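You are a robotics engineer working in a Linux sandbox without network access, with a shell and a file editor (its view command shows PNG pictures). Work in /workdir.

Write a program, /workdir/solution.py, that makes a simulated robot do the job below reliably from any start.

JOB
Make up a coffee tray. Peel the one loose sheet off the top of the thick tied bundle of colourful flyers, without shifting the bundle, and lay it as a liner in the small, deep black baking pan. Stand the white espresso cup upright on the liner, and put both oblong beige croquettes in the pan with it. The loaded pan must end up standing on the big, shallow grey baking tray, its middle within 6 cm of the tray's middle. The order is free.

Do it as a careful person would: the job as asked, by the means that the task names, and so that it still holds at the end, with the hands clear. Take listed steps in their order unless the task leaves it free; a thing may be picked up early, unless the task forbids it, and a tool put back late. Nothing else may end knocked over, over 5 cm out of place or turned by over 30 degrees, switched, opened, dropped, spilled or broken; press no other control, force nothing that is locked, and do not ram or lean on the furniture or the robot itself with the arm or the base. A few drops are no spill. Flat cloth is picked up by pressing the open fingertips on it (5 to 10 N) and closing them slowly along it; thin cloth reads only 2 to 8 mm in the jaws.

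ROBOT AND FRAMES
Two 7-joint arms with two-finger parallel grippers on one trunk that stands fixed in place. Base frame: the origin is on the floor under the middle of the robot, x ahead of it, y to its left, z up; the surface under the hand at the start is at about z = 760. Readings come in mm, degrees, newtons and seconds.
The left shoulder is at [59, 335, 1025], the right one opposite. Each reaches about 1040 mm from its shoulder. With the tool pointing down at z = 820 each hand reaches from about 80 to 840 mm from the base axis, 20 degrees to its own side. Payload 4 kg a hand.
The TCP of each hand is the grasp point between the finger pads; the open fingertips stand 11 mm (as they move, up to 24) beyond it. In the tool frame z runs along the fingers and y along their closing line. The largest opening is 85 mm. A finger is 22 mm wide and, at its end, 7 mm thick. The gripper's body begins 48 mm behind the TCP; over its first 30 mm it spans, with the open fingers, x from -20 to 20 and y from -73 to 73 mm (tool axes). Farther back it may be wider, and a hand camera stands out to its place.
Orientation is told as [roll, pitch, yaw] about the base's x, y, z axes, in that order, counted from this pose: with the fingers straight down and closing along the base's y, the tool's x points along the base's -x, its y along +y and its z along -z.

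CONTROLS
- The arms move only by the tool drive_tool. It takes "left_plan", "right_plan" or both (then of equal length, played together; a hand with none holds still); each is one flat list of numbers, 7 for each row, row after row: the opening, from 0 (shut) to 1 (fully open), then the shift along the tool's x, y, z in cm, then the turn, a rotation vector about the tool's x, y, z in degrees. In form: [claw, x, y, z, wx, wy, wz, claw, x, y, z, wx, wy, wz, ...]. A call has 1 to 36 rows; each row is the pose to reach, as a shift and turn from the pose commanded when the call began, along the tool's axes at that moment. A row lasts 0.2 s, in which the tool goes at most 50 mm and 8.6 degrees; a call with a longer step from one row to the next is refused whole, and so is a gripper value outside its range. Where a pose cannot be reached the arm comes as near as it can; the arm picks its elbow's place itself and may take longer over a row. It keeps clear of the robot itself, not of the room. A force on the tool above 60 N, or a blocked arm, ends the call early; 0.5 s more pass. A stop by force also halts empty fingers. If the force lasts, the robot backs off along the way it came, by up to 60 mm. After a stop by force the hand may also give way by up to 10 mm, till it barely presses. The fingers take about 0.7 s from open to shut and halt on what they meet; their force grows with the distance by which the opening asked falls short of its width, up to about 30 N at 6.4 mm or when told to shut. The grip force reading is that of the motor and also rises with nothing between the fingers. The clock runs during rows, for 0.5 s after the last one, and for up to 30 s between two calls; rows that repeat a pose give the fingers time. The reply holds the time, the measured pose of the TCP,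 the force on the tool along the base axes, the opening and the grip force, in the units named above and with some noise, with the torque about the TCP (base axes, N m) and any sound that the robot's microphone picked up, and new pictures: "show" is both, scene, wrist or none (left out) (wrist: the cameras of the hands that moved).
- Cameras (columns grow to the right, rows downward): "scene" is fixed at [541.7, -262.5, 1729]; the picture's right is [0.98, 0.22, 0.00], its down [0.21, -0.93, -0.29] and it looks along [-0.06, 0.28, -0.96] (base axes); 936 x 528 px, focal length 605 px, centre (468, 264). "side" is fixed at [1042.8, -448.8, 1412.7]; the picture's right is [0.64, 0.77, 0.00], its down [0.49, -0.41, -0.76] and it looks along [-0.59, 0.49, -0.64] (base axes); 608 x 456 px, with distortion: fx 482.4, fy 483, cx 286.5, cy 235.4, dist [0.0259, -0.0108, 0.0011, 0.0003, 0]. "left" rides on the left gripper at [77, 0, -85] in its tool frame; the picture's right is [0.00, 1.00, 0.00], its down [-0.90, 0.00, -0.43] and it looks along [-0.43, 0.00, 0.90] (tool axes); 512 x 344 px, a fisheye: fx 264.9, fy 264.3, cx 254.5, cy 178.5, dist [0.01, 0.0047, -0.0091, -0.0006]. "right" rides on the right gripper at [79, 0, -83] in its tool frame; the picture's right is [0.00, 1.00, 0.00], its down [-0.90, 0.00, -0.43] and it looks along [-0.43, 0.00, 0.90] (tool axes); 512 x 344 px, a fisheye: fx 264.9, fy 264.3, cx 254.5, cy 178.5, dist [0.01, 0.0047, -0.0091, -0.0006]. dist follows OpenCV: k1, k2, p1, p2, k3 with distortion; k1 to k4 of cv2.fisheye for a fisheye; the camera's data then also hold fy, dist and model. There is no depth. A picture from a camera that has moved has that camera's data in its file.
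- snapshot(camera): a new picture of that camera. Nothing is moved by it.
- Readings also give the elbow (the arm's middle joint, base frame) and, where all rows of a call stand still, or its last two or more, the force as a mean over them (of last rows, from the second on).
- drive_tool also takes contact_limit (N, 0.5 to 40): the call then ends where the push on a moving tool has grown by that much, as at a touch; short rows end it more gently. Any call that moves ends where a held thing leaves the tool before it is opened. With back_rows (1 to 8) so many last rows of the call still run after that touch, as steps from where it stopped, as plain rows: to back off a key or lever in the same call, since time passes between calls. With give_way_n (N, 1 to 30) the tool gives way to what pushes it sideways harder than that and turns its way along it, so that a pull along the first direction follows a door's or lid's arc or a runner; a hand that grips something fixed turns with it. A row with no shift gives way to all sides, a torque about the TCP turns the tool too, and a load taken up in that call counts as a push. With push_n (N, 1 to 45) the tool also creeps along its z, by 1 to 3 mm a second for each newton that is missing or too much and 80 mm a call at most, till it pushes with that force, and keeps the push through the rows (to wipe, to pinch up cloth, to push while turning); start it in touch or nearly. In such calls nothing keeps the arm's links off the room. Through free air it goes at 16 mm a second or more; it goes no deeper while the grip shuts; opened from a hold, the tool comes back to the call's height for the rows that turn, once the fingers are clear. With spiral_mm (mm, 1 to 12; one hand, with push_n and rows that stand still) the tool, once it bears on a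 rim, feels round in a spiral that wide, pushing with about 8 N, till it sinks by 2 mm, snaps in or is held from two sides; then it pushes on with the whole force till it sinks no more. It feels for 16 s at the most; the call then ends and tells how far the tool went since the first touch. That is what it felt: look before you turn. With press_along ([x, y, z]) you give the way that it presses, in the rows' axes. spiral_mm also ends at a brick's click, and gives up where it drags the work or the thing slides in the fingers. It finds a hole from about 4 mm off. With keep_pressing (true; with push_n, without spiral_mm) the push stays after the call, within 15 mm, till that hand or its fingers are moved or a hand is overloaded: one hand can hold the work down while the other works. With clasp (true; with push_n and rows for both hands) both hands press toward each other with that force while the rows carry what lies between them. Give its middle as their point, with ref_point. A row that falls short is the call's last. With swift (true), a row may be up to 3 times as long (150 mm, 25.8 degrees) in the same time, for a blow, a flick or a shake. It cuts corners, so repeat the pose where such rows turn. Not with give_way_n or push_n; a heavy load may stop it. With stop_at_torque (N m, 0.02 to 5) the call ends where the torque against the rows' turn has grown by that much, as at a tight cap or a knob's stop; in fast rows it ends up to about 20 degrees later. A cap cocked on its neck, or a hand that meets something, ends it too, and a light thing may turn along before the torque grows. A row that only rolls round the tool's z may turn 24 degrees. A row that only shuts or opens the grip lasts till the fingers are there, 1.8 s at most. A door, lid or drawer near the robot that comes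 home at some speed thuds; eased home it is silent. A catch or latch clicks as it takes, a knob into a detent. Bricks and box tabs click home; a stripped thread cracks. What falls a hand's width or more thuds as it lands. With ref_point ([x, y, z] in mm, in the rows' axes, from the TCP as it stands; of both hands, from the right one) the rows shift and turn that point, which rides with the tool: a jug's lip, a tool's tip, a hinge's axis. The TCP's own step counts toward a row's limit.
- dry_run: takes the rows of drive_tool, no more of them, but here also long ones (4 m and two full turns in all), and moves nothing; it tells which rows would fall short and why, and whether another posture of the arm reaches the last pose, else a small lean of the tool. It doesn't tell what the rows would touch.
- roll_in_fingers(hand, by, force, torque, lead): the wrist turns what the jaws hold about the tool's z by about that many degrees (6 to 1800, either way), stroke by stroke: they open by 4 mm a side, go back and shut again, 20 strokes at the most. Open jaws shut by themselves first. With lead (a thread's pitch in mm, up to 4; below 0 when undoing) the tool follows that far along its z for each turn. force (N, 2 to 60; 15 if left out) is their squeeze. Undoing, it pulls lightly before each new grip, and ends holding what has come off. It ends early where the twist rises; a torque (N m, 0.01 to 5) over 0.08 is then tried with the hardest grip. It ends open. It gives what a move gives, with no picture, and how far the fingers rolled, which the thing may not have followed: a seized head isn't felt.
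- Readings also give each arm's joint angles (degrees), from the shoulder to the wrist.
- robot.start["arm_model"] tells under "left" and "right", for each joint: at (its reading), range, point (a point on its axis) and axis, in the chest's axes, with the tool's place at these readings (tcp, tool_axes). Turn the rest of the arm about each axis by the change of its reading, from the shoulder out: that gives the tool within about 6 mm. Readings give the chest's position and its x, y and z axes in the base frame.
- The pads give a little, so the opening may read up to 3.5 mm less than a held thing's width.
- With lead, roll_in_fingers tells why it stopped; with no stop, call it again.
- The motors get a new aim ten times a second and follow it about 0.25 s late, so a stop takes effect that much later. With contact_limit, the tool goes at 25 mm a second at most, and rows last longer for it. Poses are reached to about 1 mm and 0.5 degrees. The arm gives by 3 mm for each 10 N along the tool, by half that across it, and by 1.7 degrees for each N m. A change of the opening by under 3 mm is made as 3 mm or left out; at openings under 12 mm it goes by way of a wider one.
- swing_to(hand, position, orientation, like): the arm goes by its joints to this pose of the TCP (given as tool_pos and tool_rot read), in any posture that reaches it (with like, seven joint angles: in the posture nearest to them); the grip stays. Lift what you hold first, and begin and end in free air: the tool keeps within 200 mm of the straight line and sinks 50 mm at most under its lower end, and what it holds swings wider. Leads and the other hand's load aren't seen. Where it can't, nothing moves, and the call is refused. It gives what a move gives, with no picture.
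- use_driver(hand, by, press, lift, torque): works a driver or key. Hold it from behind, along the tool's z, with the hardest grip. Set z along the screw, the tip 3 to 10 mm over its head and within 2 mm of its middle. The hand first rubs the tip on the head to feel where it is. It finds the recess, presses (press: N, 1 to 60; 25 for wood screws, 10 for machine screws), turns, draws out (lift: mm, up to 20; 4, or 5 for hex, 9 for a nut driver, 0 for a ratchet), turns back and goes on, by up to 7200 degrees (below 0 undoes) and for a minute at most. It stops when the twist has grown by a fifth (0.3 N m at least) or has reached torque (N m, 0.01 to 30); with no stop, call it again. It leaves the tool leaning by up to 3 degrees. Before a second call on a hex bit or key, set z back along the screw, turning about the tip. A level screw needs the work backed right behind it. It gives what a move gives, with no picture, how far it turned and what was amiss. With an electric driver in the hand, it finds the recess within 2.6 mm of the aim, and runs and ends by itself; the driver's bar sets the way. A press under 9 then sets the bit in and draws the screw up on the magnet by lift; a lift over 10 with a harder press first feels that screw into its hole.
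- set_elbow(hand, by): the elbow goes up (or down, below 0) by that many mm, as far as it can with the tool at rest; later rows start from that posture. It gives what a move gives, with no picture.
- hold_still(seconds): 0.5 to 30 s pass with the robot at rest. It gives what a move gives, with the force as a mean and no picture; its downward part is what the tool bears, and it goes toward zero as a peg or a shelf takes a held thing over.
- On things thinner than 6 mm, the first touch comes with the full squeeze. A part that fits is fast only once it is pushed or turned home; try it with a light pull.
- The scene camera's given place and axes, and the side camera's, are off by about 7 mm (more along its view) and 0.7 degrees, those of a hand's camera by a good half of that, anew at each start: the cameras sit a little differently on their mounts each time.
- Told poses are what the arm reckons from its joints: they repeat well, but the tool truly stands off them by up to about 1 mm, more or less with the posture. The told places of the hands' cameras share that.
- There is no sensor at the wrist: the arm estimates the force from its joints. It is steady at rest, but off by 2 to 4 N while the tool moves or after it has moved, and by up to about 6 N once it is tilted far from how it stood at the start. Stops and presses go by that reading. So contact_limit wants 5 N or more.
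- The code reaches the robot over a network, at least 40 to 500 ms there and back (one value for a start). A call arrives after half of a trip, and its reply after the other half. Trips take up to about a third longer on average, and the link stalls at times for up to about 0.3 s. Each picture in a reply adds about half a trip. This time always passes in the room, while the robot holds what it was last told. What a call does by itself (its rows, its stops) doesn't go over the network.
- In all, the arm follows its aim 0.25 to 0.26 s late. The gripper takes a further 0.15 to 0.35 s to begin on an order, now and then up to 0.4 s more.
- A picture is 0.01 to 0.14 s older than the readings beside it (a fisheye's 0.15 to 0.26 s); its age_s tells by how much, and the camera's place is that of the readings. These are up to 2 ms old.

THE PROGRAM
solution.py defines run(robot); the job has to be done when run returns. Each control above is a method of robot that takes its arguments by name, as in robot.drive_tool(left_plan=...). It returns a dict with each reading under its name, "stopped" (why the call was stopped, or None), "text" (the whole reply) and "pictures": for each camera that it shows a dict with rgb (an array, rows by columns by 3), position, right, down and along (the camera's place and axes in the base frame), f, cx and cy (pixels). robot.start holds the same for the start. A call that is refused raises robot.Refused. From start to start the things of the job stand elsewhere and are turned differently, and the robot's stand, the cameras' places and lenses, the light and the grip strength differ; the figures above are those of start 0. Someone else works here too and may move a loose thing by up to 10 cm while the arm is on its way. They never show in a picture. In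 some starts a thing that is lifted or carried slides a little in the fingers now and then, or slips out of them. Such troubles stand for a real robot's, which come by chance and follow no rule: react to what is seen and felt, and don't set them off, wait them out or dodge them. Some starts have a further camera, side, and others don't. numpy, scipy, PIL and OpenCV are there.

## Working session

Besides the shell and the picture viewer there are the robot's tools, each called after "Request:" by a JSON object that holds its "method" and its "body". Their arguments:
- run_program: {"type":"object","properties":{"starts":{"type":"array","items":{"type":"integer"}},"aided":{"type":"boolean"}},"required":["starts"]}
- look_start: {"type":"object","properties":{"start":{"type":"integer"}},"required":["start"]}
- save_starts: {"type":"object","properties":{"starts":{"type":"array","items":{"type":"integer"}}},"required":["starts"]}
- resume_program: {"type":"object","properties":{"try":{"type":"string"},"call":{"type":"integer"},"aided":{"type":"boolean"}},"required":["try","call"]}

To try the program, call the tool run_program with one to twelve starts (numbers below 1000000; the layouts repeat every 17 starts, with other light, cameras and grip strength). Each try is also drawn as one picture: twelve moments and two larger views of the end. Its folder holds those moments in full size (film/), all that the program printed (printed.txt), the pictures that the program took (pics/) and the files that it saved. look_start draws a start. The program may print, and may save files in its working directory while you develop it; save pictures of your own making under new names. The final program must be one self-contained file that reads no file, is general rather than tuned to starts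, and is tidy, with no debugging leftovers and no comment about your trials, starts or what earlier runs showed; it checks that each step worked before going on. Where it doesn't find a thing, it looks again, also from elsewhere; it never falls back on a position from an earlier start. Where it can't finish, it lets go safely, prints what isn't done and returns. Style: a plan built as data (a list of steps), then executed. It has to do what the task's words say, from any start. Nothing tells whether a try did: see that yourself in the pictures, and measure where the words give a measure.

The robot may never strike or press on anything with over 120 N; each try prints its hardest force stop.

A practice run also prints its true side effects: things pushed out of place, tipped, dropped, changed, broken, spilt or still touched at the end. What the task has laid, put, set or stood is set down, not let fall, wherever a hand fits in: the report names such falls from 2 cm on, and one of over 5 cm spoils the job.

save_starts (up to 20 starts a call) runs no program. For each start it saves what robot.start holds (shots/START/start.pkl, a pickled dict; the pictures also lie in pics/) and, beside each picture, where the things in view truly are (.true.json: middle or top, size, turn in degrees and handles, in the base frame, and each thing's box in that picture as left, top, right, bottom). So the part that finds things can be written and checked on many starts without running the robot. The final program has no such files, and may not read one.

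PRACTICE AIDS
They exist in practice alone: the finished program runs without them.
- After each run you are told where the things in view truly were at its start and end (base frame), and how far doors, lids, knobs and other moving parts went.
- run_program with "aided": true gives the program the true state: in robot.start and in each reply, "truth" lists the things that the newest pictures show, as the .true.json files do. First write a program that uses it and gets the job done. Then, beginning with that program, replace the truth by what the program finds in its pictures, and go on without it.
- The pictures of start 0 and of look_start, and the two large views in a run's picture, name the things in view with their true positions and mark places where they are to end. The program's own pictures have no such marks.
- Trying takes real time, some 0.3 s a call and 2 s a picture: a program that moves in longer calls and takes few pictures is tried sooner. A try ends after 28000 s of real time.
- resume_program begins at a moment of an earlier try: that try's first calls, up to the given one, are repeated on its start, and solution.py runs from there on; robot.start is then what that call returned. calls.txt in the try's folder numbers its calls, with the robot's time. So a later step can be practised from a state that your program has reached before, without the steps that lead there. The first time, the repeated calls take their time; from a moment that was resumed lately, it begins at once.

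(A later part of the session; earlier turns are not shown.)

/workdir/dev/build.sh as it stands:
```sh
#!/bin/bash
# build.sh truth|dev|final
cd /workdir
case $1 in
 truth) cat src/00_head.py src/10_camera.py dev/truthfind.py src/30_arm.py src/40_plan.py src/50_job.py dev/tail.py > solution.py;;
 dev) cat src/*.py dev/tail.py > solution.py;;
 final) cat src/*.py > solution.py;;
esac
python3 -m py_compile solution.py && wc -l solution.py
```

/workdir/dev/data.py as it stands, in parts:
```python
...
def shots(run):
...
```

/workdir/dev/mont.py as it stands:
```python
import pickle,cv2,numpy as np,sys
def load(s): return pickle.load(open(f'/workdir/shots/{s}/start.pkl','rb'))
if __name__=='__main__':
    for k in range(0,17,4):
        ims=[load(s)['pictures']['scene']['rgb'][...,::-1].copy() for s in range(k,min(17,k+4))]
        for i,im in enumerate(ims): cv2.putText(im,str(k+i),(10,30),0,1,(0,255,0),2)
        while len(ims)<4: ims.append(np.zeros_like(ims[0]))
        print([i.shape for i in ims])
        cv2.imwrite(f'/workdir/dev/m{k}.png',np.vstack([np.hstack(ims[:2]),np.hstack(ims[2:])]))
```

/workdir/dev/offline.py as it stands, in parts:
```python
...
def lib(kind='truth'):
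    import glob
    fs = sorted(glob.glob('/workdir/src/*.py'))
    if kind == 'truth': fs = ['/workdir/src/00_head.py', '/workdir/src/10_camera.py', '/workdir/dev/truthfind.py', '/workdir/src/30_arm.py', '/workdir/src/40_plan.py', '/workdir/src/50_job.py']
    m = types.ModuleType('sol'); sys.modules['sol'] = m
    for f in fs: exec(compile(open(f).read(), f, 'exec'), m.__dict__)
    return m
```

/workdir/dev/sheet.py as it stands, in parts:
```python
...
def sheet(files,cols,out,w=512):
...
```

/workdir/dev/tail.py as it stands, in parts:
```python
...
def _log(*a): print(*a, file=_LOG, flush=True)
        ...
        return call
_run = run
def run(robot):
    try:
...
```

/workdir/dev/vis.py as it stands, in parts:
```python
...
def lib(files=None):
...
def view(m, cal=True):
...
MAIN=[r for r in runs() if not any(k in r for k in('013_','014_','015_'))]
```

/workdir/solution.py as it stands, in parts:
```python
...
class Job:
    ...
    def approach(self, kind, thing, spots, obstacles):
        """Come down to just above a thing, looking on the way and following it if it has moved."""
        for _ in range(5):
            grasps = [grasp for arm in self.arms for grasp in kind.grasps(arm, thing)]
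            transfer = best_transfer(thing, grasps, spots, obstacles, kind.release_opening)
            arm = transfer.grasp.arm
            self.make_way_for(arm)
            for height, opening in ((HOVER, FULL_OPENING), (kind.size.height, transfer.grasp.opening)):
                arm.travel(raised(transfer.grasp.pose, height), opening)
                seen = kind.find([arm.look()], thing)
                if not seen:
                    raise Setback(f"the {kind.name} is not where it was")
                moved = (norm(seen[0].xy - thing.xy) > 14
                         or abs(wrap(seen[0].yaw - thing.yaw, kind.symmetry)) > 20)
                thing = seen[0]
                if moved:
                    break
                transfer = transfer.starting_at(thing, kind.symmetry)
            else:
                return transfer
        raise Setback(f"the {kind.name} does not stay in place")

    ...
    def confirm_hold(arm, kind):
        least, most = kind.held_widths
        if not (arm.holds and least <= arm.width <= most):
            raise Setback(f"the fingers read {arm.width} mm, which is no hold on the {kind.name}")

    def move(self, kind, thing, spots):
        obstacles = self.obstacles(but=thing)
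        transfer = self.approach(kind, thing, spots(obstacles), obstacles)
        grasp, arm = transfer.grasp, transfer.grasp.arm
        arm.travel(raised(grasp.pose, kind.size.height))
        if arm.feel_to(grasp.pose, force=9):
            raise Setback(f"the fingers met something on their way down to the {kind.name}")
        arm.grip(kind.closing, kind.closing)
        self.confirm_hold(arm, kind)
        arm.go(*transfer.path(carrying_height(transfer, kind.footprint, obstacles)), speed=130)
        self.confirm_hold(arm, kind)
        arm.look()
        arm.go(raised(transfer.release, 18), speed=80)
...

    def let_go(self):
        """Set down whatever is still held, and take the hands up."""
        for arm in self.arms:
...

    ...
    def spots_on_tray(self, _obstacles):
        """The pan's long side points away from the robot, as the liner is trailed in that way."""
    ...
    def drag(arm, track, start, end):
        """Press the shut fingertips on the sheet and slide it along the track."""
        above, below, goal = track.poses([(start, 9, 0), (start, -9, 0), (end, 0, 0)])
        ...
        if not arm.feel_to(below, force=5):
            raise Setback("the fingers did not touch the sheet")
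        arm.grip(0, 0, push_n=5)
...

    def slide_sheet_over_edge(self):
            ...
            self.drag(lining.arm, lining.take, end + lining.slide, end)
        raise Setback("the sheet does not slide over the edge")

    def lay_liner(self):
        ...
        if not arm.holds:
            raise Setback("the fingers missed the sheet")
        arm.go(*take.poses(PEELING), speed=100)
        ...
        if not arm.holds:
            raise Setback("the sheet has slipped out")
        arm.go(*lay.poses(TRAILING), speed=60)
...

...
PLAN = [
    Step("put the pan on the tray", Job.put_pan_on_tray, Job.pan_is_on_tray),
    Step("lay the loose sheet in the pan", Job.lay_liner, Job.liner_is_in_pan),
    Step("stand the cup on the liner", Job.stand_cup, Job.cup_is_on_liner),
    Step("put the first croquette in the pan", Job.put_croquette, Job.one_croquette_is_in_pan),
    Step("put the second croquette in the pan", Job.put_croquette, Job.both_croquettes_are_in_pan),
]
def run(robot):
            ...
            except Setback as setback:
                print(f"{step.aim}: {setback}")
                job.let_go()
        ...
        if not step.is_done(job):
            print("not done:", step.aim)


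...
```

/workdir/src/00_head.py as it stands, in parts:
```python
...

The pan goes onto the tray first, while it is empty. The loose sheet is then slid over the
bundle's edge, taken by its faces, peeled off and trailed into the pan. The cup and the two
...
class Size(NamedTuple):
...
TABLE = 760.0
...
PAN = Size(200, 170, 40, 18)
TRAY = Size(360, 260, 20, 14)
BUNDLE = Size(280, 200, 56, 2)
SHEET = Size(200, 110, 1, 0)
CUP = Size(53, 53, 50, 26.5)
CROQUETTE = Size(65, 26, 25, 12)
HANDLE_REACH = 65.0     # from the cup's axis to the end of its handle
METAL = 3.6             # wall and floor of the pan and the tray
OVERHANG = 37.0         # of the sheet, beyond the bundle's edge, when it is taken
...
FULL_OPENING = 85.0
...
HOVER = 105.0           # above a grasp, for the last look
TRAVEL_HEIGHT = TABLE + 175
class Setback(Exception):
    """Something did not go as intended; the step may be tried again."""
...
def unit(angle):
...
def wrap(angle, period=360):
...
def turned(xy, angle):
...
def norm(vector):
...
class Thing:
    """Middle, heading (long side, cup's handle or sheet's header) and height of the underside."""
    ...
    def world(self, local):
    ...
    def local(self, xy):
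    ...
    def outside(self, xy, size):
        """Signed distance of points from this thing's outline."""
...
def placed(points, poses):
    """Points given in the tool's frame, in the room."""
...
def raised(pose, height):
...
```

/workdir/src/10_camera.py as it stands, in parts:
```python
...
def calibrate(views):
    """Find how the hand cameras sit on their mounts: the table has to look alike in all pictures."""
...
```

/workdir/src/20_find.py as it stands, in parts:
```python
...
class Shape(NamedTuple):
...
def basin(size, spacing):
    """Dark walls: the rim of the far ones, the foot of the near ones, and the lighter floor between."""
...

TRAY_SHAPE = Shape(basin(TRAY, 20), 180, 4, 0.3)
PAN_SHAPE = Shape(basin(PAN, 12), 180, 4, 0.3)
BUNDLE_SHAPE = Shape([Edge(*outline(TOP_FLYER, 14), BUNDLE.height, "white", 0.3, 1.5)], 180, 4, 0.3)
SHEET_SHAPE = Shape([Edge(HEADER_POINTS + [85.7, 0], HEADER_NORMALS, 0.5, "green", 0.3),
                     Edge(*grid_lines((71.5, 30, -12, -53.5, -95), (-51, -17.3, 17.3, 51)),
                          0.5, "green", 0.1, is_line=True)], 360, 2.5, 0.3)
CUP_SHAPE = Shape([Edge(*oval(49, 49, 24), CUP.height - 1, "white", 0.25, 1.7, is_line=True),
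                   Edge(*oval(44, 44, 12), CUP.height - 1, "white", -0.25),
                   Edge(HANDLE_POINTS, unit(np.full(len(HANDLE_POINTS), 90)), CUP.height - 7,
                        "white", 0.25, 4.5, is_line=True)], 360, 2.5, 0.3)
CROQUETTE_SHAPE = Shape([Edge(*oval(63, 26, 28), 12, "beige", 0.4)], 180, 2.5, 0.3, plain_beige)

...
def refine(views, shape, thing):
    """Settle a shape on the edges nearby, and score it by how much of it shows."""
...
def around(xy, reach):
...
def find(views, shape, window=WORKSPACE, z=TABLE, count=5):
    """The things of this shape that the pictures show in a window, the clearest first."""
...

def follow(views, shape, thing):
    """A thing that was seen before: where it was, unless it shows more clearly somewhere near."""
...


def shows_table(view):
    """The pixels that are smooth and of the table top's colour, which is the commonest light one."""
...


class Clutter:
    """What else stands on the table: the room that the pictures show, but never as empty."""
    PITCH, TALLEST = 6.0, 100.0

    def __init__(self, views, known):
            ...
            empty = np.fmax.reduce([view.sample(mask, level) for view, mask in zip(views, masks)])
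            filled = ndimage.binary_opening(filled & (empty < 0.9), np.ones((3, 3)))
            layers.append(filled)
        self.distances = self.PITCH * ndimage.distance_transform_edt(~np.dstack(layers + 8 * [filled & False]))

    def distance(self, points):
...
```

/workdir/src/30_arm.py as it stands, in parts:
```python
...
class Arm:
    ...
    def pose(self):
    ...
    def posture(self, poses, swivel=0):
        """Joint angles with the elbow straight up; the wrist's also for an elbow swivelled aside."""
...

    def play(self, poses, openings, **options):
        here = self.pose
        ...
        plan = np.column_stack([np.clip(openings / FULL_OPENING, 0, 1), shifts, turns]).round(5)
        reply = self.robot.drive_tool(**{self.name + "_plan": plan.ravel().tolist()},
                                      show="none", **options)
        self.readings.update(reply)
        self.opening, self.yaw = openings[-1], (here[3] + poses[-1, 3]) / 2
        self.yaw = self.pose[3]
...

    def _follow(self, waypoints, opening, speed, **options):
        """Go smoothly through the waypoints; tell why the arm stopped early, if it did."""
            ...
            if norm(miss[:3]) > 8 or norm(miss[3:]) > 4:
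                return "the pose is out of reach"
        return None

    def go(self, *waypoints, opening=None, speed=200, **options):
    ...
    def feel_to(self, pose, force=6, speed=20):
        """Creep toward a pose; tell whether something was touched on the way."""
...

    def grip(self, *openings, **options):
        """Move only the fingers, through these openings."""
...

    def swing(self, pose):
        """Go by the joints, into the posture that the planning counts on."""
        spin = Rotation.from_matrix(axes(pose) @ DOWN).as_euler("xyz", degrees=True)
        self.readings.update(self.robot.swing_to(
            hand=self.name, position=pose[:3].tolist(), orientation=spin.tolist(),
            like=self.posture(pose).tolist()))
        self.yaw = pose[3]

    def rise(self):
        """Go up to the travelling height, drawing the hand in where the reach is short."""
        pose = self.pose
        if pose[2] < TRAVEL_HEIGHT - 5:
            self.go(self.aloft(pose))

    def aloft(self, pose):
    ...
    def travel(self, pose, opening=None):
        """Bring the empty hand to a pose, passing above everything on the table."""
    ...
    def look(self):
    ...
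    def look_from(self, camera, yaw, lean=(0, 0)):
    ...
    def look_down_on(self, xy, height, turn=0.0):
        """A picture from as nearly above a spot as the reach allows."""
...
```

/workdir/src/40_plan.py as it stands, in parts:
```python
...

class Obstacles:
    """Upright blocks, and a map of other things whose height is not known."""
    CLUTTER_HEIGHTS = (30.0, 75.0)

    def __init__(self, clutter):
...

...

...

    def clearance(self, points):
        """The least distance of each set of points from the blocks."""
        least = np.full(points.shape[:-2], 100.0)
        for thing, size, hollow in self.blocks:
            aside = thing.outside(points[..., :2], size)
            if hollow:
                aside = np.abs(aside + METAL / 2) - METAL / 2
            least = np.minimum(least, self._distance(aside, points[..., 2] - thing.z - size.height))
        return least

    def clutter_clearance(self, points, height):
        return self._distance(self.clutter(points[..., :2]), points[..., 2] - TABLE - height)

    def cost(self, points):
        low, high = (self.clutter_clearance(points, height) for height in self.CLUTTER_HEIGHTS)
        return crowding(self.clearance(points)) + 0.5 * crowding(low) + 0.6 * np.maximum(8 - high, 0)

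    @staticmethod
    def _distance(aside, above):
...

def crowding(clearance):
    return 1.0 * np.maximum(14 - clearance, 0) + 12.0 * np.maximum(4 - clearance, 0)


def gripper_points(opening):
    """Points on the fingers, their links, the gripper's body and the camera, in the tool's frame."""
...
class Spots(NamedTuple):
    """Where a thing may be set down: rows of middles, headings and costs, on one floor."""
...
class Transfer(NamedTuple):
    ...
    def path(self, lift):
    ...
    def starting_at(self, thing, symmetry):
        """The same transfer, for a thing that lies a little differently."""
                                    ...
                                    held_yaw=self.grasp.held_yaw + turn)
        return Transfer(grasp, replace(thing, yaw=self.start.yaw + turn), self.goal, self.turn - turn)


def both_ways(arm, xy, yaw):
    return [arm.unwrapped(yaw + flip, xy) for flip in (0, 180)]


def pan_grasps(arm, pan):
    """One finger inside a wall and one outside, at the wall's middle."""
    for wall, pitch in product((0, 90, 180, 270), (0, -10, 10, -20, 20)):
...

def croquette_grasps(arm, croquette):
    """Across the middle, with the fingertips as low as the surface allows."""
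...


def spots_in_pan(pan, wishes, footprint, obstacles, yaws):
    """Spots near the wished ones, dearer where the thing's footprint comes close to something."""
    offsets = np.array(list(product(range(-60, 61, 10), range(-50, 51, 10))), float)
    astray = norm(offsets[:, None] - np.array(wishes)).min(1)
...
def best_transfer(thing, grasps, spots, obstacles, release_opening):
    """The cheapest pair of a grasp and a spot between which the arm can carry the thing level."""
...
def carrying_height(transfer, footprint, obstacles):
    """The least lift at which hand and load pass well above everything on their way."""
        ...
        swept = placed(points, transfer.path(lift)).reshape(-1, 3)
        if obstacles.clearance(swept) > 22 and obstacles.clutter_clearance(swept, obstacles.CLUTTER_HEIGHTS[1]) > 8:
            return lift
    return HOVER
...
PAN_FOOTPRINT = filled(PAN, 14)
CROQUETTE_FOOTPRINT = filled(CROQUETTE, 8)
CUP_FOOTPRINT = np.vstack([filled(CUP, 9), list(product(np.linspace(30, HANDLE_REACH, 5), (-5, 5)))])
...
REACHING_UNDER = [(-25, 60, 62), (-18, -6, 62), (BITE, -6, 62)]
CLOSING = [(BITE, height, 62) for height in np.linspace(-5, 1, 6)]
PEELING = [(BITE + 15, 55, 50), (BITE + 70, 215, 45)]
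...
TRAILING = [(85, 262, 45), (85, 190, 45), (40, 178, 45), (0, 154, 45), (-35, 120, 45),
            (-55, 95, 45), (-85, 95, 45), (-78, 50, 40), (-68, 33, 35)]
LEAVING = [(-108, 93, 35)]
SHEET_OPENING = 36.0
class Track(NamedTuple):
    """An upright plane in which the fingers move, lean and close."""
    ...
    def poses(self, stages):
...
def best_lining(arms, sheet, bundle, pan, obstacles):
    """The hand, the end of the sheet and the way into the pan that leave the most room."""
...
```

```bash
cd /workdir; mkdir -p dev/old; cp src/*.py dev/old/; python3 - <<'EOF'
p='src/20_find.py'; s=open(p).read()
s=s.replace('TRAY_SHAPE = Shape(basin(TRAY, 20), 180, 4, 0.3)','TRAY_SHAPE = Shape(basin(TRAY, 20), 180, 4, 0.55)')
s=s.replace('"white", 0.3, 1.5)], 180, 4, 0.3)','"white", 0.3, 1.5)], 180, 4, 0.35)')
s=s.replace('"white", 0.25, 4.5, is_line=True)], 360, 2.5, 0.3)','"white", 0.25, 4.5, is_line=True)], 360, 2.5, 0.68)')
s=s.replace('"beige", 0.4)], 180, 2.5, 0.3, plain_beige)','"beige", 0.4)], 180, 2.5, 0.27, plain_beige)')
a=s.index('def follow'); b=s.index('def shows_table')
s=s[:a]+'''def follow(views, shape, thing, others=()):
    """A thing that was seen before: where it was, unless it shows more clearly somewhere near."""
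    stayed = refine(views, shape, thing)
    for rival in find(views, shape, around(thing.xy, 125), thing.z):
        if all(norm(rival.xy - other.xy) > 18 for other in others):
            if stayed.score < shape.least_score or rival.score > stayed.score + 0.18:
                return rival
    return stayed if stayed.score >= shape.least_score else None


'''+s[b:]
s=s.replace('PITCH, TALLEST = 6.0, 100.0','PITCH, TALLEST = 6.0, 84.0').replace('np.ones((3, 3)))','np.ones((4, 4)))')
s=s.replace('8 * [filled & False]','[np.zeros_like(filled)] * 8')
open(p,'w').write(s)

p='src/30_arm.py'; s=open(p).read()
s=s.replace('''        reply = self.robot.drive_tool(**{self.name + "_plan": plan.ravel().tolist()},
                                      show="none", **options)
        self.readings.update(reply)
''','''        reply = self._order(self.robot.drive_tool, **{self.name + "_plan": plan.ravel().tolist()},
                            show="none", **options)
''')
s=s.replace('''    def play(self''','''    def _order(self, control, **arguments):
        try:
            reply = control(**arguments)
        except self.robot.Refused as refusal:
            raise Setback(f"{self.name} arm: {refusal}") from refusal
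        self.readings.update(reply)
        return reply

    def play(self''')
s=s.replace('''        self.readings.update(self.robot.swing_to(
            hand=self.name, position=pose[:3].tolist(), orientation=spin.tolist(),
            like=self.posture(pose).tolist()))
''','''        self._order(self.robot.swing_to, hand=self.name, position=pose[:3].tolist(),
                    orientation=spin.tolist(), like=self.posture(pose).tolist())
''')
s=s.replace('return "the pose is out of reach"','return "the hand fell short of its pose"')
s=s.replace('''        pose = self.pose
        if pose[2] < TRAVEL_HEIGHT - 5:
            self.go(self.aloft(pose))
''','''        goal = self.aloft(self.pose)
        if self.pose[2] < TRAVEL_HEIGHT - 5 and self._follow([goal], None, 200):
            self.go(goal)
''')
s=s.replace('''    def grip(self''','''    def touch_down(self, pose):
        """Creep toward a pose until a touch repeats, and tell how far above the pose the hand is."""
        for _ in range(4):
            before = self.pose[2]
            if not self.feel_to(pose, force=7) or before - self.pose[2] < 7 or self.pose[2] - pose[2] < 16:
                break
            self.go(raised(self.pose, 4), speed=40)
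        return self.pose[2] - pose[2]

    def grip(self''')
open(p,'w').write(s)

p='src/40_plan.py'; s=open(p).read()
s=s.replace('''    """Upright blocks, and a map of other things whose height is not known."""
    CLUTTER_HEIGHTS = (30.0, 75.0)
''','''    """The things of the job as upright blocks, and the roughly known clutter around them."""
''')
a=s.index('    def clearance(self'); b=s.index('def crowding')
s=s[:a]+'''    def clearance(self, points):
        """The least distance of each set of points from the blocks."""
        least = np.full(points.shape[:-2], 100.0)
        for thing, size, hollow in self.blocks:
            aside = thing.outside(points[..., :2], size)
            if hollow:
                aside = np.abs(aside + METAL / 2) - METAL / 2
            above = points[..., 2] - thing.z - size.height
            apart = np.hypot(np.maximum(aside, 0), np.maximum(above, 0))
            least = np.minimum(least, (apart + np.minimum(np.maximum(aside, above), 0)).min(-1))
        return least

    def cost(self, points):
        cluttered = np.maximum(12 - self.clutter.distance(points), 0)
        return crowding(self.clearance(points)) + 0.4 * cluttered.max(-1) + 6 * cluttered.mean(-1)


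'''+s[b:]
s=s.replace('''        if obstacles.clearance(swept) > 22 and obstacles.clutter_clearance(swept, obstacles.CLUTTER_HEIGHTS[1]) > 8:
''','''        if obstacles.clearance(swept) > 22 and (obstacles.clutter.distance(swept) < 1).mean() < 0.01:
''')
open(p,'w').write(s)
EOF
cat > src/45_scene.py <<'EOF'


# ---------------------------------------------------------------- what is known of the table

def sure(thing, name):
    if thing is None:
        raise Setback(f"the {name} is not to be seen")
    return thing


def clearest(things, name):
    return sure(max(things, key=lambda thing: thing.score, default=None), name)


def has_moved(before, after, shape):
    return norm(after.xy - before.xy) > 12 or abs(wrap(after.yaw - before.yaw, shape.symmetry)) > 20


class Scene:
    """Where the things of the job were last seen, and what that says of the job."""

    def __init__(self):
        self.tray = self.pan = self.bundle = self.sheet = self.cup = self.clutter = None
        self.croquettes = []
        self.lined = False

    def in_pan(self, thing):
        return self.pan.outside(thing.xy, PAN) < -METAL

    def grounded(self, thing):
        """The thing at the height of what it stands on."""
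        floors = int(self.tray.outside(thing.xy, TRAY) < 0) + int(self.in_pan(thing))
        return replace(thing, z=TABLE + METAL * floors)

    def note_pan(self, pan, turn=None):
        """The pan has a new place, and what lies in it has gone along."""
        if self.pan is not None:
            turn = wrap(pan.yaw - self.pan.yaw, 180) if turn is None else turn
            self.sheet, self.cup, *self.croquettes = (
                replace(thing, xy=pan.xy + turned(thing.xy - self.pan.xy, turn), yaw=thing.yaw + turn)
                if thing is not None and self.in_pan(thing) else thing
                for thing in (self.sheet, self.cup, *self.croquettes))
        on_tray = self.tray.outside(pan.xy, TRAY) < 0
        self.pan = replace(pan, yaw=wrap(pan.yaw, 180), z=TABLE + METAL * on_tray)

    def note_sheet(self, sheet):
        self.sheet = sheet
        ends = self.pan.local(sheet.world(np.array([[-SHEET.length / 2, 0], [SHEET.length / 2, 0]])))
        self.lined = bool((np.abs(ends) < [PAN.length / 2 + 18, 42]).all())

    def read_table(self, views):
        """Find everything afresh, in pictures that cover the table."""
        self.tray = clearest(find(views, TRAY_SHAPE), "tray")
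        self.note_pan(clearest(find(views, PAN_SHAPE._replace(least_score=0.6)), "pan"))
        self.bundle = clearest(find(views, BUNDLE_SHAPE._replace(least_score=0.5)), "bundle")
        self.cup = self.grounded(clearest(find(views, CUP_SHAPE), "cup"))
        self.croquettes = [self.grounded(croquette) for croquette in find(views, CROQUETTE_SHAPE, count=20)
                           if self.in_pan(croquette) or croquette.score > 0.45][:2]
        if len(self.croquettes) < 2:
            raise Setback("a croquette is not to be seen")
        if not self.lined:
            sheets = find(views, SHEET_SHAPE, around(self.bundle.xy, 180), TABLE + BUNDLE.height)
            self.note_sheet(clearest(sheets or map(self.grounded, find(views, SHEET_SHAPE)), "loose sheet"))
        self.clutter = Clutter(views, [*self.bodies(), (self.sheet, SHEET)])

    def read_pan(self, views):
        """Make sure of the tray, the pan and all that is thought to be in it, in pictures from nearby."""
        self.tray = sure(follow(views, TRAY_SHAPE, self.tray), "tray")
        self.note_pan(sure(follow(views, PAN_SHAPE, self.pan), "pan"))
        if self.in_pan(self.sheet) and not self.lined:
            self.note_sheet(sure(follow(views, SHEET_SHAPE, self.grounded(self.sheet)), "sheet in the pan"))
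        if self.in_pan(self.cup):
            self.cup = self.grounded(sure(follow(views, CUP_SHAPE, self.cup), "upright cup in the pan"))
        seen = find(views, CROQUETTE_SHAPE, around(self.pan.xy, 110), self.pan.z + METAL, count=10)
        self.croquettes = [*filter(self.in_pan, seen), *self.croquettes_left()][:2]
        if len(self.croquettes) < 2:
            raise Setback("a croquette is not to be seen in the pan")

    def bodies(self):
        handle = Size(HANDLE_REACH - CUP.corner, 12, CUP.height, 3)
        return [(self.tray, TRAY), (self.pan, PAN), (self.bundle, BUNDLE), (self.cup, CUP),
                (replace(self.cup, xy=self.cup.world([HANDLE_REACH - handle.length / 2, 0])), handle),
                *((croquette, CROQUETTE) for croquette in self.croquettes)]

    def obstacles(self, but=None):
        bodies = self.bodies()
        if but is self.cup:
            del bodies[4]
        return Obstacles([body for body in bodies if body[0] is not but], self.clutter)

    def croquettes_left(self):
        return [croquette for croquette in self.croquettes if not self.in_pan(croquette)]

    def pan_is_on_tray(self):
        rim = self.tray.outside(self.pan.world(PAN_FOOTPRINT), TRAY).max()
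        return norm(self.pan.xy - self.tray.xy) < 48 and rim < -METAL

    def liner_is_in_pan(self):
        return self.lined

    def cup_is_on_liner(self):
        return self.lined and self.in_pan(self.cup) and self.sheet.outside(self.cup.xy, SHEET) < -18

    def one_croquette_is_in_pan(self):
        return sum(map(self.in_pan, self.croquettes)) >= 1

    def both_croquettes_are_in_pan(self):
        return sum(map(self.in_pan, self.croquettes)) >= 2
EOF
python3 - <<'EOF'
p='/workdir/src/40_plan.py'; s=open(p).read()
a=s.index('class Obstacles'); b=s.index('    def clearance(self')
s=s[:a]+'''class Obstacles(NamedTuple):
    """The things of the job as upright blocks, and the roughly known clutter around them."""
    blocks: list
    clutter: Clutter

'''+s[b:]
s=s.replace('for thing, size, hollow in self.blocks:','for thing, size in self.blocks:').replace('            if hollow:\n','            if size in (TRAY, PAN):\n')
s=s.replace('''        return Transfer(grasp, replace(thing, yaw=self.start.yaw + turn), self.goal, self.turn - turn)
''','''        return Transfer(grasp, replace(thing, yaw=self.start.yaw + turn), self.goal, self.turn - turn)

    def going_with(self, before, after):
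        """The same transfer, into a pan that stands differently."""
        turn = wrap(after.yaw - before.yaw, 180)
        goal = Thing(after.xy + turned(self.goal.xy - before.xy, turn), self.goal.yaw + turn,
                     self.goal.z + after.z - before.z)
        return self._replace(goal=goal, turn=self.turn + turn)
''')
s=s.replace('''def spots_in_pan(pan, wishes''','''def spots_on_tray(tray):
    """The pan's long side is to point away from the robot, as the liner is trailed in that way."""
    yaw = tray.yaw + np.arange(0, 360, 90)
    room = (np.array(TRAY[:2] * 2) - PAN.length) / 2 - 22
    xy = tray.xy - np.minimum(room, 20)[:, None] * unit(wrap(yaw, 180))
    return Spots(xy, yaw, 2 * np.abs(wrap(yaw - 10, 180)), TABLE + METAL)


def spots_in_pan(pan, wishes''')
s=s.replace('def spots_in_pan(pan, wishes, footprint, obstacles, yaws):','def spots_in_pan(pan, wishes, footprint, obstacles):')
s=s.replace('''    offsets = np.array(list(product(range(-60''','''    yaws = np.arange(0, 360, 15)
    offsets = np.array(list(product(range(-60''')
open(p,'w').write(s)
EOF
cat > src/50_job.py <<'EOF'


# ---------------------------------------------------------------- the job

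class Kind(NamedTuple):
    name: str
    size: Size
    shape: Shape
    grasps: Callable
    footprint: np.ndarray
    closing: float
    held_widths: tuple
    release_opening: float


PANS = Kind("pan", PAN, PAN_SHAPE, pan_grasps, PAN_FOOTPRINT, 0, (1, 9), 22)
CUPS = Kind("cup", CUP, CUP_SHAPE, cup_grasps, CUP_FOOTPRINT, 0, (44, 57), 67)
# Closing 3 to 4 mm under its width squeezes a croquette with 10 to 15 N; shut jaws crush it.
CROQUETTES = Kind("croquette", CROQUETTE, CROQUETTE_SHAPE, croquette_grasps, CROQUETTE_FOOTPRINT,
                  20, (20, 31), 37)

# Camera x, y, z, yaw and lean for the left hand; the right hand mirrors them.
# The second round of looks is for what the first one has missed.
SURVEYS = [[(570, 200, 1180, 180, 25), (600, 60, 1130, 90, 0), (600, 400, 1130, 270, 0)],
           [(680, 60, 1070, 160, 30), (700, 330, 1070, 180, 30), (460, 160, 1100, 135, 10)]]


class Job:
    def __init__(self, robot):
        readings = dict(robot.start)
        self.arms = [Arm(robot, name, readings) for name in ("left", "right")]
        self.scene = Scene()

    # ------------------------------------------------------------ looking

    def make_way_for(self, arm):
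        for other in self.arms:
            if other is not arm:
                other.travel(other.rest)

    def survey(self):
        views = []
        for stations in SURVEYS:
            for arm in self.arms:
                self.make_way_for(arm)
                views += [arm.look_from([x, y * arm.side, z], yaw * arm.side, (lean, 0))
                          for x, y, z, yaw, lean in stations]
            calibrate(views)
            try:
                return self.scene.read_table(views)
            except Setback:
                if stations is SURVEYS[-1]:
                    raise

    def look_closely(self, arm, xy):
        self.make_way_for(arm)
        return [arm.look_down_on(xy, 300, turn) for turn in (-35, 35)]

    def inspect(self, arm):
        self.scene.read_pan(self.look_closely(arm, self.scene.pan.xy))

    def look_for_pan(self, arm):
        """Follow the pan with a loaded hand, which may hide too much of it to tell."""
        pan = follow([arm.look()], PAN_SHAPE._replace(least_score=0.45), self.scene.pan)
        if pan is not None and has_moved(self.scene.pan, pan, PAN_SHAPE):
            self.scene.note_pan(pan)

    # ------------------------------------------------------------ pick and place

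    def approach(self, kind, thing, spots, obstacles):
        """Come down to just above a thing, looking on the way and following it if it is moved."""
        others = [other for other, size in obstacles.blocks if size == kind.size]
        for _ in range(4):
            grasps = [grasp for arm in self.arms for grasp in kind.grasps(arm, thing)]
            transfer = best_transfer(thing, grasps, spots, obstacles, kind.release_opening)
            arm = transfer.grasp.arm
            self.make_way_for(arm)
            for height, opening in ((HOVER, FULL_OPENING), (kind.size.height, transfer.grasp.opening)):
                arm.travel(raised(transfer.grasp.pose, height), opening)
                seen = follow([arm.look()], kind.shape, thing, others)
                if seen is None or has_moved(thing, seen, kind.shape):
                    break
                thing = seen
                transfer = transfer.starting_at(thing, kind.shape.symmetry)
            else:
                return transfer
            thing = sure(follow(self.look_closely(arm, thing.xy), kind.shape, thing, others), kind.name)
        raise Setback(f"the {kind.name} does not stay in place")

    @staticmethod
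    def confirm_hold(arm, kind):
        least, most = kind.held_widths
        if not (arm.holds and least <= arm.width <= most):
            raise Setback(f"the fingers read {arm.width} mm, which is no hold on the {kind.name}")

    def pick(self, kind, grasp):
        arm = grasp.arm
        arm.travel(raised(grasp.pose, kind.size.height))
        if arm.feel_to(grasp.pose, force=9):
            if arm.pose[2] - grasp.pose[2] > 10:
                raise Setback(f"the fingers met something on their way down to the {kind.name}")
            arm.go(raised(arm.pose, 2))
        if arm.grip(kind.closing, kind.closing):
            arm.grip(kind.closing, kind.closing)
        self.confirm_hold(arm, kind)

    def set_down(self, kind, arm, pose):
        """Lower the load till it stands, and let go; a touch far too high is not its floor."""
        if arm.touch_down(raised(pose, -10)) > 10 + kind.size.height * 0.6:
            raise Setback(f"the {kind.name} met something on its way down")
        self.confirm_hold(arm, kind)
        arm.grip(kind.release_opening, kind.release_opening)
        arm.go(raised(pose, HOVER), speed=120)

    def move(self, kind, thing, spots, obstacles):
        """Carry a thing to one of the spots, or else back to where it was."""
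        transfer = self.approach(kind, thing, spots, obstacles)
        arm, lift = transfer.grasp.arm, carrying_height(transfer, kind.footprint, obstacles)
        self.pick(kind, transfer.grasp)
        try:
            arm.go(*transfer.path(lift), speed=130)
            self.confirm_hold(arm, kind)
            if kind is not PANS:
                pan = self.scene.pan
                self.look_for_pan(arm)
                if self.scene.pan is not pan:
                    transfer = transfer.going_with(pan, self.scene.pan)
                    arm.go(transfer.path(lift)[-1], speed=100)
            self.set_down(kind, arm, transfer.release)
        except Setback:
            if arm.holds:
                back = raised(transfer.grasp.pose, lift + 15)
                arm.go(raised(arm.pose, back[2] - arm.pose[2]), back, speed=130)
                self.set_down(kind, arm, transfer.grasp.pose)
            raise
        return transfer

    def let_go(self):
        """Set down whatever is still held, and take the hands up."""
        for arm in self.arms:
            if arm.holds:
                arm.touch_down(raised(arm.pose, TABLE - arm.pose[2]))
            if arm.opening < FULL_OPENING:
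                arm.grip(*[min(arm.width + 14, FULL_OPENING)] * 2)
            arm.rise()

    # ------------------------------------------------------------ the sheet

    def lining(self):
        scene = self.scene
        return best_lining(self.arms, scene.sheet, scene.bundle, scene.pan, scene.obstacles())

    @staticmethod
    def drag(arm, track, start, end):
        """Press the shut fingertips on the sheet and slide it along the track."""
        above, below, goal = track.poses([(start, 9, 0), (start, -9, 0), (end, 0, 0)])
        arm.travel(raised(above, 30), 0)
        arm.go(above)
        if not arm.feel_to(below, force=5):
            raise Setback("the fingers did not touch the sheet")
        arm.grip(0, 0, push_n=5)
        arm.go(raised(goal, arm.pose[2] - goal[2]), speed=20, push_n=5)
        arm.go(raised(arm.pose, 40))

    def slide_sheet_over_edge(self):
        scene = self.scene
        for _ in range(5):
            arm, slide, take, _ = self.lining()
            self.make_way_for(arm)
            arm.travel(take.poses([(max(slide, 0) + 60, 150, 0)])[0], FULL_OPENING)
            views = [arm.look()]
            scene.sheet = sure(follow(views, SHEET_SHAPE, scene.sheet), "loose sheet")
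            scene.bundle = sure(follow(views, BUNDLE_SHAPE, scene.bundle), "bundle")
            lining = self.lining()
            if abs(lining.slide) < 6:
                return lining
            end = OVERHANG + 12 + max(0, -lining.slide)
            self.make_way_for(lining.arm)
            self.drag(lining.arm, lining.take, end + lining.slide, end)
            scene.sheet = replace(scene.sheet, xy=scene.sheet.xy - lining.slide * unit(lining.take.way))
        raise Setback("the sheet does not slide over the edge")

    @staticmethod
    def peel(arm, take):
        """Take the overhanging end of the sheet by its faces and peel it off."""
        above, beside, under = take.poses(REACHING_UNDER)
        arm.travel(above, SHEET_OPENING)
        if arm.feel_to(beside, force=10) or arm.feel_to(under, force=10):
            arm.go(above, speed=60)
            raise Setback("the hand met something beside the bundle")
        arm.play(take.poses(CLOSING), np.linspace(30, 0, len(CLOSING)))
        arm.grip(0, 0)
        if not arm.holds:
            arm.go(beside, above, speed=60)
            raise Setback("the fingers missed the sheet")
        arm.go(*take.poses(PEELING), speed=100)

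    # ------------------------------------------------------------ steps

    def put_pan_on_tray(self):
        scene = self.scene
        transfer = self.move(PANS, scene.pan, spots_on_tray(scene.tray), scene.obstacles(but=scene.pan))
        scene.note_pan(transfer.start)
        scene.note_pan(transfer.goal, transfer.turn)
        self.inspect(transfer.grasp.arm)

    def lay_liner(self):
        scene = self.scene
        arm, _, take, lay = self.slide_sheet_over_edge()
        self.peel(arm, take)
        arm.go(lay.poses(TRAILING)[0], speed=150)
        self.look_for_pan(arm)
        turn = wrap(scene.pan.yaw - lay.way, 180)
        lay = Track(scene.pan.xy, scene.pan.z + METAL, lay.way + turn, lay.yaw + turn)
        if not arm.holds:
            raise Setback("the sheet has slipped out")
        arm.go(*lay.poses(TRAILING), speed=60)
        arm.grip(16, 16)
        arm.go(*lay.poses(LEAVING), speed=60)
        scene.sheet = Thing(lay.xy, scene.sheet.yaw + lay.way - take.way, lay.z)
        self.inspect(arm)

    def stand_cup(self):
        scene = self.scene
        obstacles = scene.obstacles(but=scene.cup)
        spots = spots_in_pan(scene.pan, [scene.pan.local(scene.sheet.xy) + [40, 0]], CUP_FOOTPRINT, obstacles)
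        transfer = self.move(CUPS, scene.cup, spots, obstacles)
        scene.cup = transfer.goal
        self.inspect(transfer.grasp.arm)

    def put_croquette(self):
        scene = self.scene
        croquette = scene.croquettes_left()[0]
        obstacles = scene.obstacles(but=croquette)
        spots = spots_in_pan(scene.pan, [(-35, 35), (-35, -35)], CROQUETTE_FOOTPRINT, obstacles)
        transfer = self.move(CROQUETTES, croquette, spots, obstacles)
        scene.croquettes = [transfer.goal if other is croquette else other for other in scene.croquettes]
        self.inspect(transfer.grasp.arm)


class Step(NamedTuple):
    aim: str
    act: Callable
    is_done: Callable
    tries: int = 5


PLAN = [
    Step("put the pan on the tray", Job.put_pan_on_tray, Scene.pan_is_on_tray),
    Step("lay the loose sheet in the pan", Job.lay_liner, Scene.liner_is_in_pan),
    Step("stand the cup on the liner", Job.stand_cup, Scene.cup_is_on_liner),
    Step("put the first croquette in the pan", Job.put_croquette, Scene.one_croquette_is_in_pan),
    Step("put the second croquette in the pan", Job.put_croquette, Scene.both_croquettes_are_in_pan),
]


def execute(plan, job):
    """Work on the first step that is not done, until none is left or one has used up its tries."""
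    tried = []
    job.survey()
    while step := next((step for step in plan if not step.is_done(job.scene)), None):
        if tried.count(step) == step.tries:
            return
        tried.append(step)
        try:
            step.act(job)
        except Setback as setback:
            print(f"{step.aim}: {setback}")
            job.let_go()
            job.survey()


def run(robot):
    job = Job(robot)
    try:
        for arm in job.arms:
            arm.swing(arm.rest)
        execute(PLAN, job)
    except Setback as setback:
        print("cannot go on:", setback)
    try:
        job.let_go()
        job.make_way_for(None)
    except Setback as setback:
        print("the hands may not be clear:", setback)
    for step in PLAN:
        if job.scene.clutter is None or not step.is_done(job.scene):
            print("not done:", step.aim)
EOF
cat > dev/plancheck.py <<'EOF'
import sys,time; sys.path.insert(0,'/workdir/dev')
import vis; from vis import *
from mont import load
from multiprocessing import Pool
import warnings; warnings.simplefilter('ignore')
S=vis.S=lib(sorted(glob.glob('/workdir/src/*.py')))
def plan(job,kind,thing,spots,ob):
    t=S.best_transfer(thing,[g for a in job.arms for g in kind.grasps(a,thing)],spots,ob,kind.release_opening)
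    g=t.grasp; P=S.placed(S.gripper_points(g.opening),g.pose)
    txt=f"{kind.name[:3]} {g.arm.name[0]} l{S.norm(g.pose[4:]):.0f} t{t.turn:.0f} c{ob.clearance(P):.0f}/{job.true(P):.0f}/{ob.clearance(S.placed(S.gripper_points(kind.release_opening),t.release)):.0f} h{S.carrying_height(t,kind.footprint,ob):.0f}"
    return t,txt
own = ('baking tray', 'baking pan', 'tied bundle of flyers', 'coupon flyer', 'espresso cup', 'croquette')
def one(r):
    s=int(r.split('start')[-1]); job=S.Job(types.SimpleNamespace(start=load(s%17))); sc=job.scene
    vs=[view(m) for m in shots(r) if m['where'].startswith('survey')][:6]
    bl=[(S.Thing(np.array(t['centre'][:2]),t.get('yaw') or 0,t['centre'][2]-t['size'][2]/2),S.Size(*t['size'],1)) for v in vs for t in v.picture['truth'] if t['name'] not in own and 'size' in t]
    job.true=S.Obstacles(bl,None).clearance
    out=[]
    try:
        sc.read_table(vs)
        t,txt=plan(job,S.PANS,sc.pan,S.spots_on_tray(sc.tray),sc.obstacles(sc.pan)); out.append(txt); sc.note_pan(t.goal)
        l=job.lining(); ob=sc.obstacles(); pts=S.placed(S.gripper_points(36),l.take.poses(S.REACHING_UNDER))
        out.append(f"sheet {l.arm.name[0]} w{l.take.way%360:.0f} c{ob.clearance(pts).min():.0f}/{job.true(pts).min():.0f}")
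        ob=sc.obstacles(sc.cup); t,txt=plan(job,S.CUPS,sc.cup,S.spots_in_pan(sc.pan,[(40,0)],S.CUP_FOOTPRINT,ob),ob); out.append(txt); sc.cup=t.goal
        for k in range(2):
            ob=sc.obstacles(sc.croquettes[k]); t,txt=plan(job,S.CROQUETTES,sc.croquettes[k],S.spots_in_pan(sc.pan,[(-35,35),(-35,-35)],S.CROQUETTE_FOOTPRINT,ob),ob); out.append(txt); sc.croquettes[k]=t.goal
    except S.Setback as e: out.append(str(e))
    return f"{s} "+' | '.join(out)
if __name__=='__main__':
    cv2.setNumThreads(1)
    with Pool(2) as p:
        for l in p.imap(one,[r for r in MAIN if not r.endswith(('011_start4','011_start6'))]): print(l,flush=True)
EOF
export OMP_NUM_THREADS=1 OPENBLAS_NUM_THREADS=1; time python3 dev/plancheck.py
```

```text
1 pan l l0 t85 c10/100/24 h45 | sheet r w96 c13/53 | cup l l12 t-7 c24/100/29 h70 | cro r l30 t-13 c7/50/13 h70 | cro r l10 t11 c36/100/7 h80
0 pan l l0 t-5 c100/100/68 h45 | sheet r w96 c12/53 | cup l l8 t-18 c25/100/32 h70 | cro r l5 t17 c25/100/6 h75 | cro r l20 t-3 c27/100/7 h80
2 pan l l0 t-108 c43/100/39 h75 | sheet r w96 c12/53 | cup l l20 t82 c29/100/24 h70 | cro r l15 t43 c6/100/15 h70 | cro r l15 t-5 c5/30/6 h80
3 pan l l0 t-10 c100/100/39 h75 | sheet r w276 c12/100 | cup l l16 t-68 c42/100/30 h70 | cro r l0 t-86 c26/28/15 h80 | cro r l6 t17 c38/100/13 h80
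5 pan l l0 t-79 c90/100/39 h45 | sheet r w96 c13/53 | cup l l20 t3 c26/100/26 h70 | cro r l30 t31 c20/100/8 h70 | cro r l30 t-3 c100/6/5 h80
7 pan l l0 t1 c100/35/24 h45 | sheet r w96 c12/53 | cup l l12 t-31 c74/100/18 h70 | cro r l5 t-6 c24/100/13 h70 | cro r l10 t88 c17/100/12 h70
8 pan l l0 t-1 c100/100/24 h75 | sheet r w97 c12/53 | cup l l12 t6 c25/100/31 h70 | cro r l10 t27 c44/46/14 h80 | cro r l15 t43 c29/100/8 h80
10 pan l l0 t177 c100/60/39 h45 | sheet r w96 c12/53 | cup r l16 t69 c28/100/17 h70 | cro r l6 t-71 c4/44/21 h70 | cro r l0 t-6 c36/100/15 h70
11 pan l l0 t11 c100/100/39 h45 | sheet r w96 c13/53 | cup l l12 t-0 c15/100/18 h70 | cro r l6 t-8 c72/10/13 h70 | cro r l10 t88 c16/100/12 h70
12 pan l l0 t0 c100/100/24 h75 | sheet r w96 c12/53 | cup l l8 t14 c40/100/14 h70 | cro r l0 t-31 c44/86/14 h70 | cro r l5 t106 c67/26/11 h75
13 pan l l0 t90 c50/100/24 h45 | sheet r w96 c12/53 | cup l l4 t16 c31/100/15 h70 | cro r l0 t-8 c71/47/14 h70 | cro r l6 t-62 c15/100/10 h75
14 pan l l0 t28 c100/16/24 h45 | sheet r w96 c12/53 | cup r l8 t-19 c63/100/14 h70 | cro r l0 t-1 c8/95/14 h80 | cro r l6 t55 c49/32/13 h75
15 pan l l0 t73 c99/31/24 h45 | sheet r w96 c12/53 | cup l l0 t-7 c68/100/15 h70 | cro r l5 t-4 c93/21/14 h80 | cro r l10 t22 c27/100/15 h80
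16 pan l l0 t86 c17/100/68 h75 | sheet r w96 c3/53 | cup l l12 t5 c77/100/29 h70 | cro r l6 t-14 c19/42/16 h80 | cro r l10 t53 c63/86/7 h75
4 pan l l0 t-99 c84/100/39 h45 | sheet r w96 c9/53 | cup r l24 t-2 c28/100/17 h70 | cro r l10 t37 c20/27/17 h80 | cro r l15 t73 c28/100/12 h70
6 pan l l0 t-90 c31/100/39 h75 | sheet r w96 c12/53 | cup l l20 t11 c33/100/24 h70 | cro r l8 t-100 c0/100/6 h75 | cro r l15 t22 c25/100/6 h80
9 pan l l0 t87 c14/100/68 h75 | sheet r w96 c12/53 | cup l l8 t30 c66/100/14 h70 | cro r l10 t-1 c48/96/17 h70 | cro r l15 t98 c30/19/12 h75
real	1m44.784s
user	3m15.176s
sys	0m5.813s
```

```bash
cd /workdir; python3 - <<'EOF'
p='dev/tail.py'; s=open(p).read()
s=s.replace("_run = run\n",'''def _name(shape):
    return next(n for n, s in globals().items() if n.endswith('_SHAPE') and s.edges is shape.edges)[:-6].lower()
def _txt(t): return 'None' if t is None else f'[{t.xy[0]:.0f},{t.xy[1]:.0f} y{t.yaw:.0f} s{t.score:.2f}]'
_depth = [0]
def _logged(f, label):
    def _g(views, shape, *a, **k):
        _depth[0] += 1; out = f(views, shape, *a, **k); _depth[0] -= 1
        if not _depth[0]: _log('   ', label, _name(shape), *([_txt(t) for t in out[:3]] if isinstance(out, list) else [_txt(a[0]), '->', _txt(out)]))
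        return out
    return _g
find, follow = _logged(find, 'find'), _logged(follow, 'follow')
_print = print
def print(*a): _print(*a); _log('PRINT', *a)
_run = run
''')
open(p,'w').write(s)
EOF
cat > dev/show.sh <<'EOF'
#!/bin/bash
# show.sh run from to [width] [grep]
sed -E 's/ j \[[^]]*\]//; s/look_down_on\/look_from/ldo/; s/stopped in row [0-9]+ \([a-z]+ hand\): //; s/the force on the tool changed by as much as was asked.*/TOUCH/; s/; the commanded pose.*//; s/execute\///; s/\/play//; s/put_pan_on_tray/PAN/; s/put_croquette/CRO/; s/stand_cup/CUP/; s/lay_liner/LIN/; s/slide_sheet_over_edge/slide/; s/look_closely\/ldo/close/' /workdir/runs/$1/log.txt | awk -v a=$2 -v b=$3 '{if ($1+0>0) n=$1+0} (n>=a && n<=b)' | grep -v "look/grip\|make_way\|ldo/travel\|close/travel\|look_from/travel" | grep -E "${5:-.}" | cut -c1-${4:-200}
EOF
dev/build.sh dev
```

```text
1404 solution.py
```

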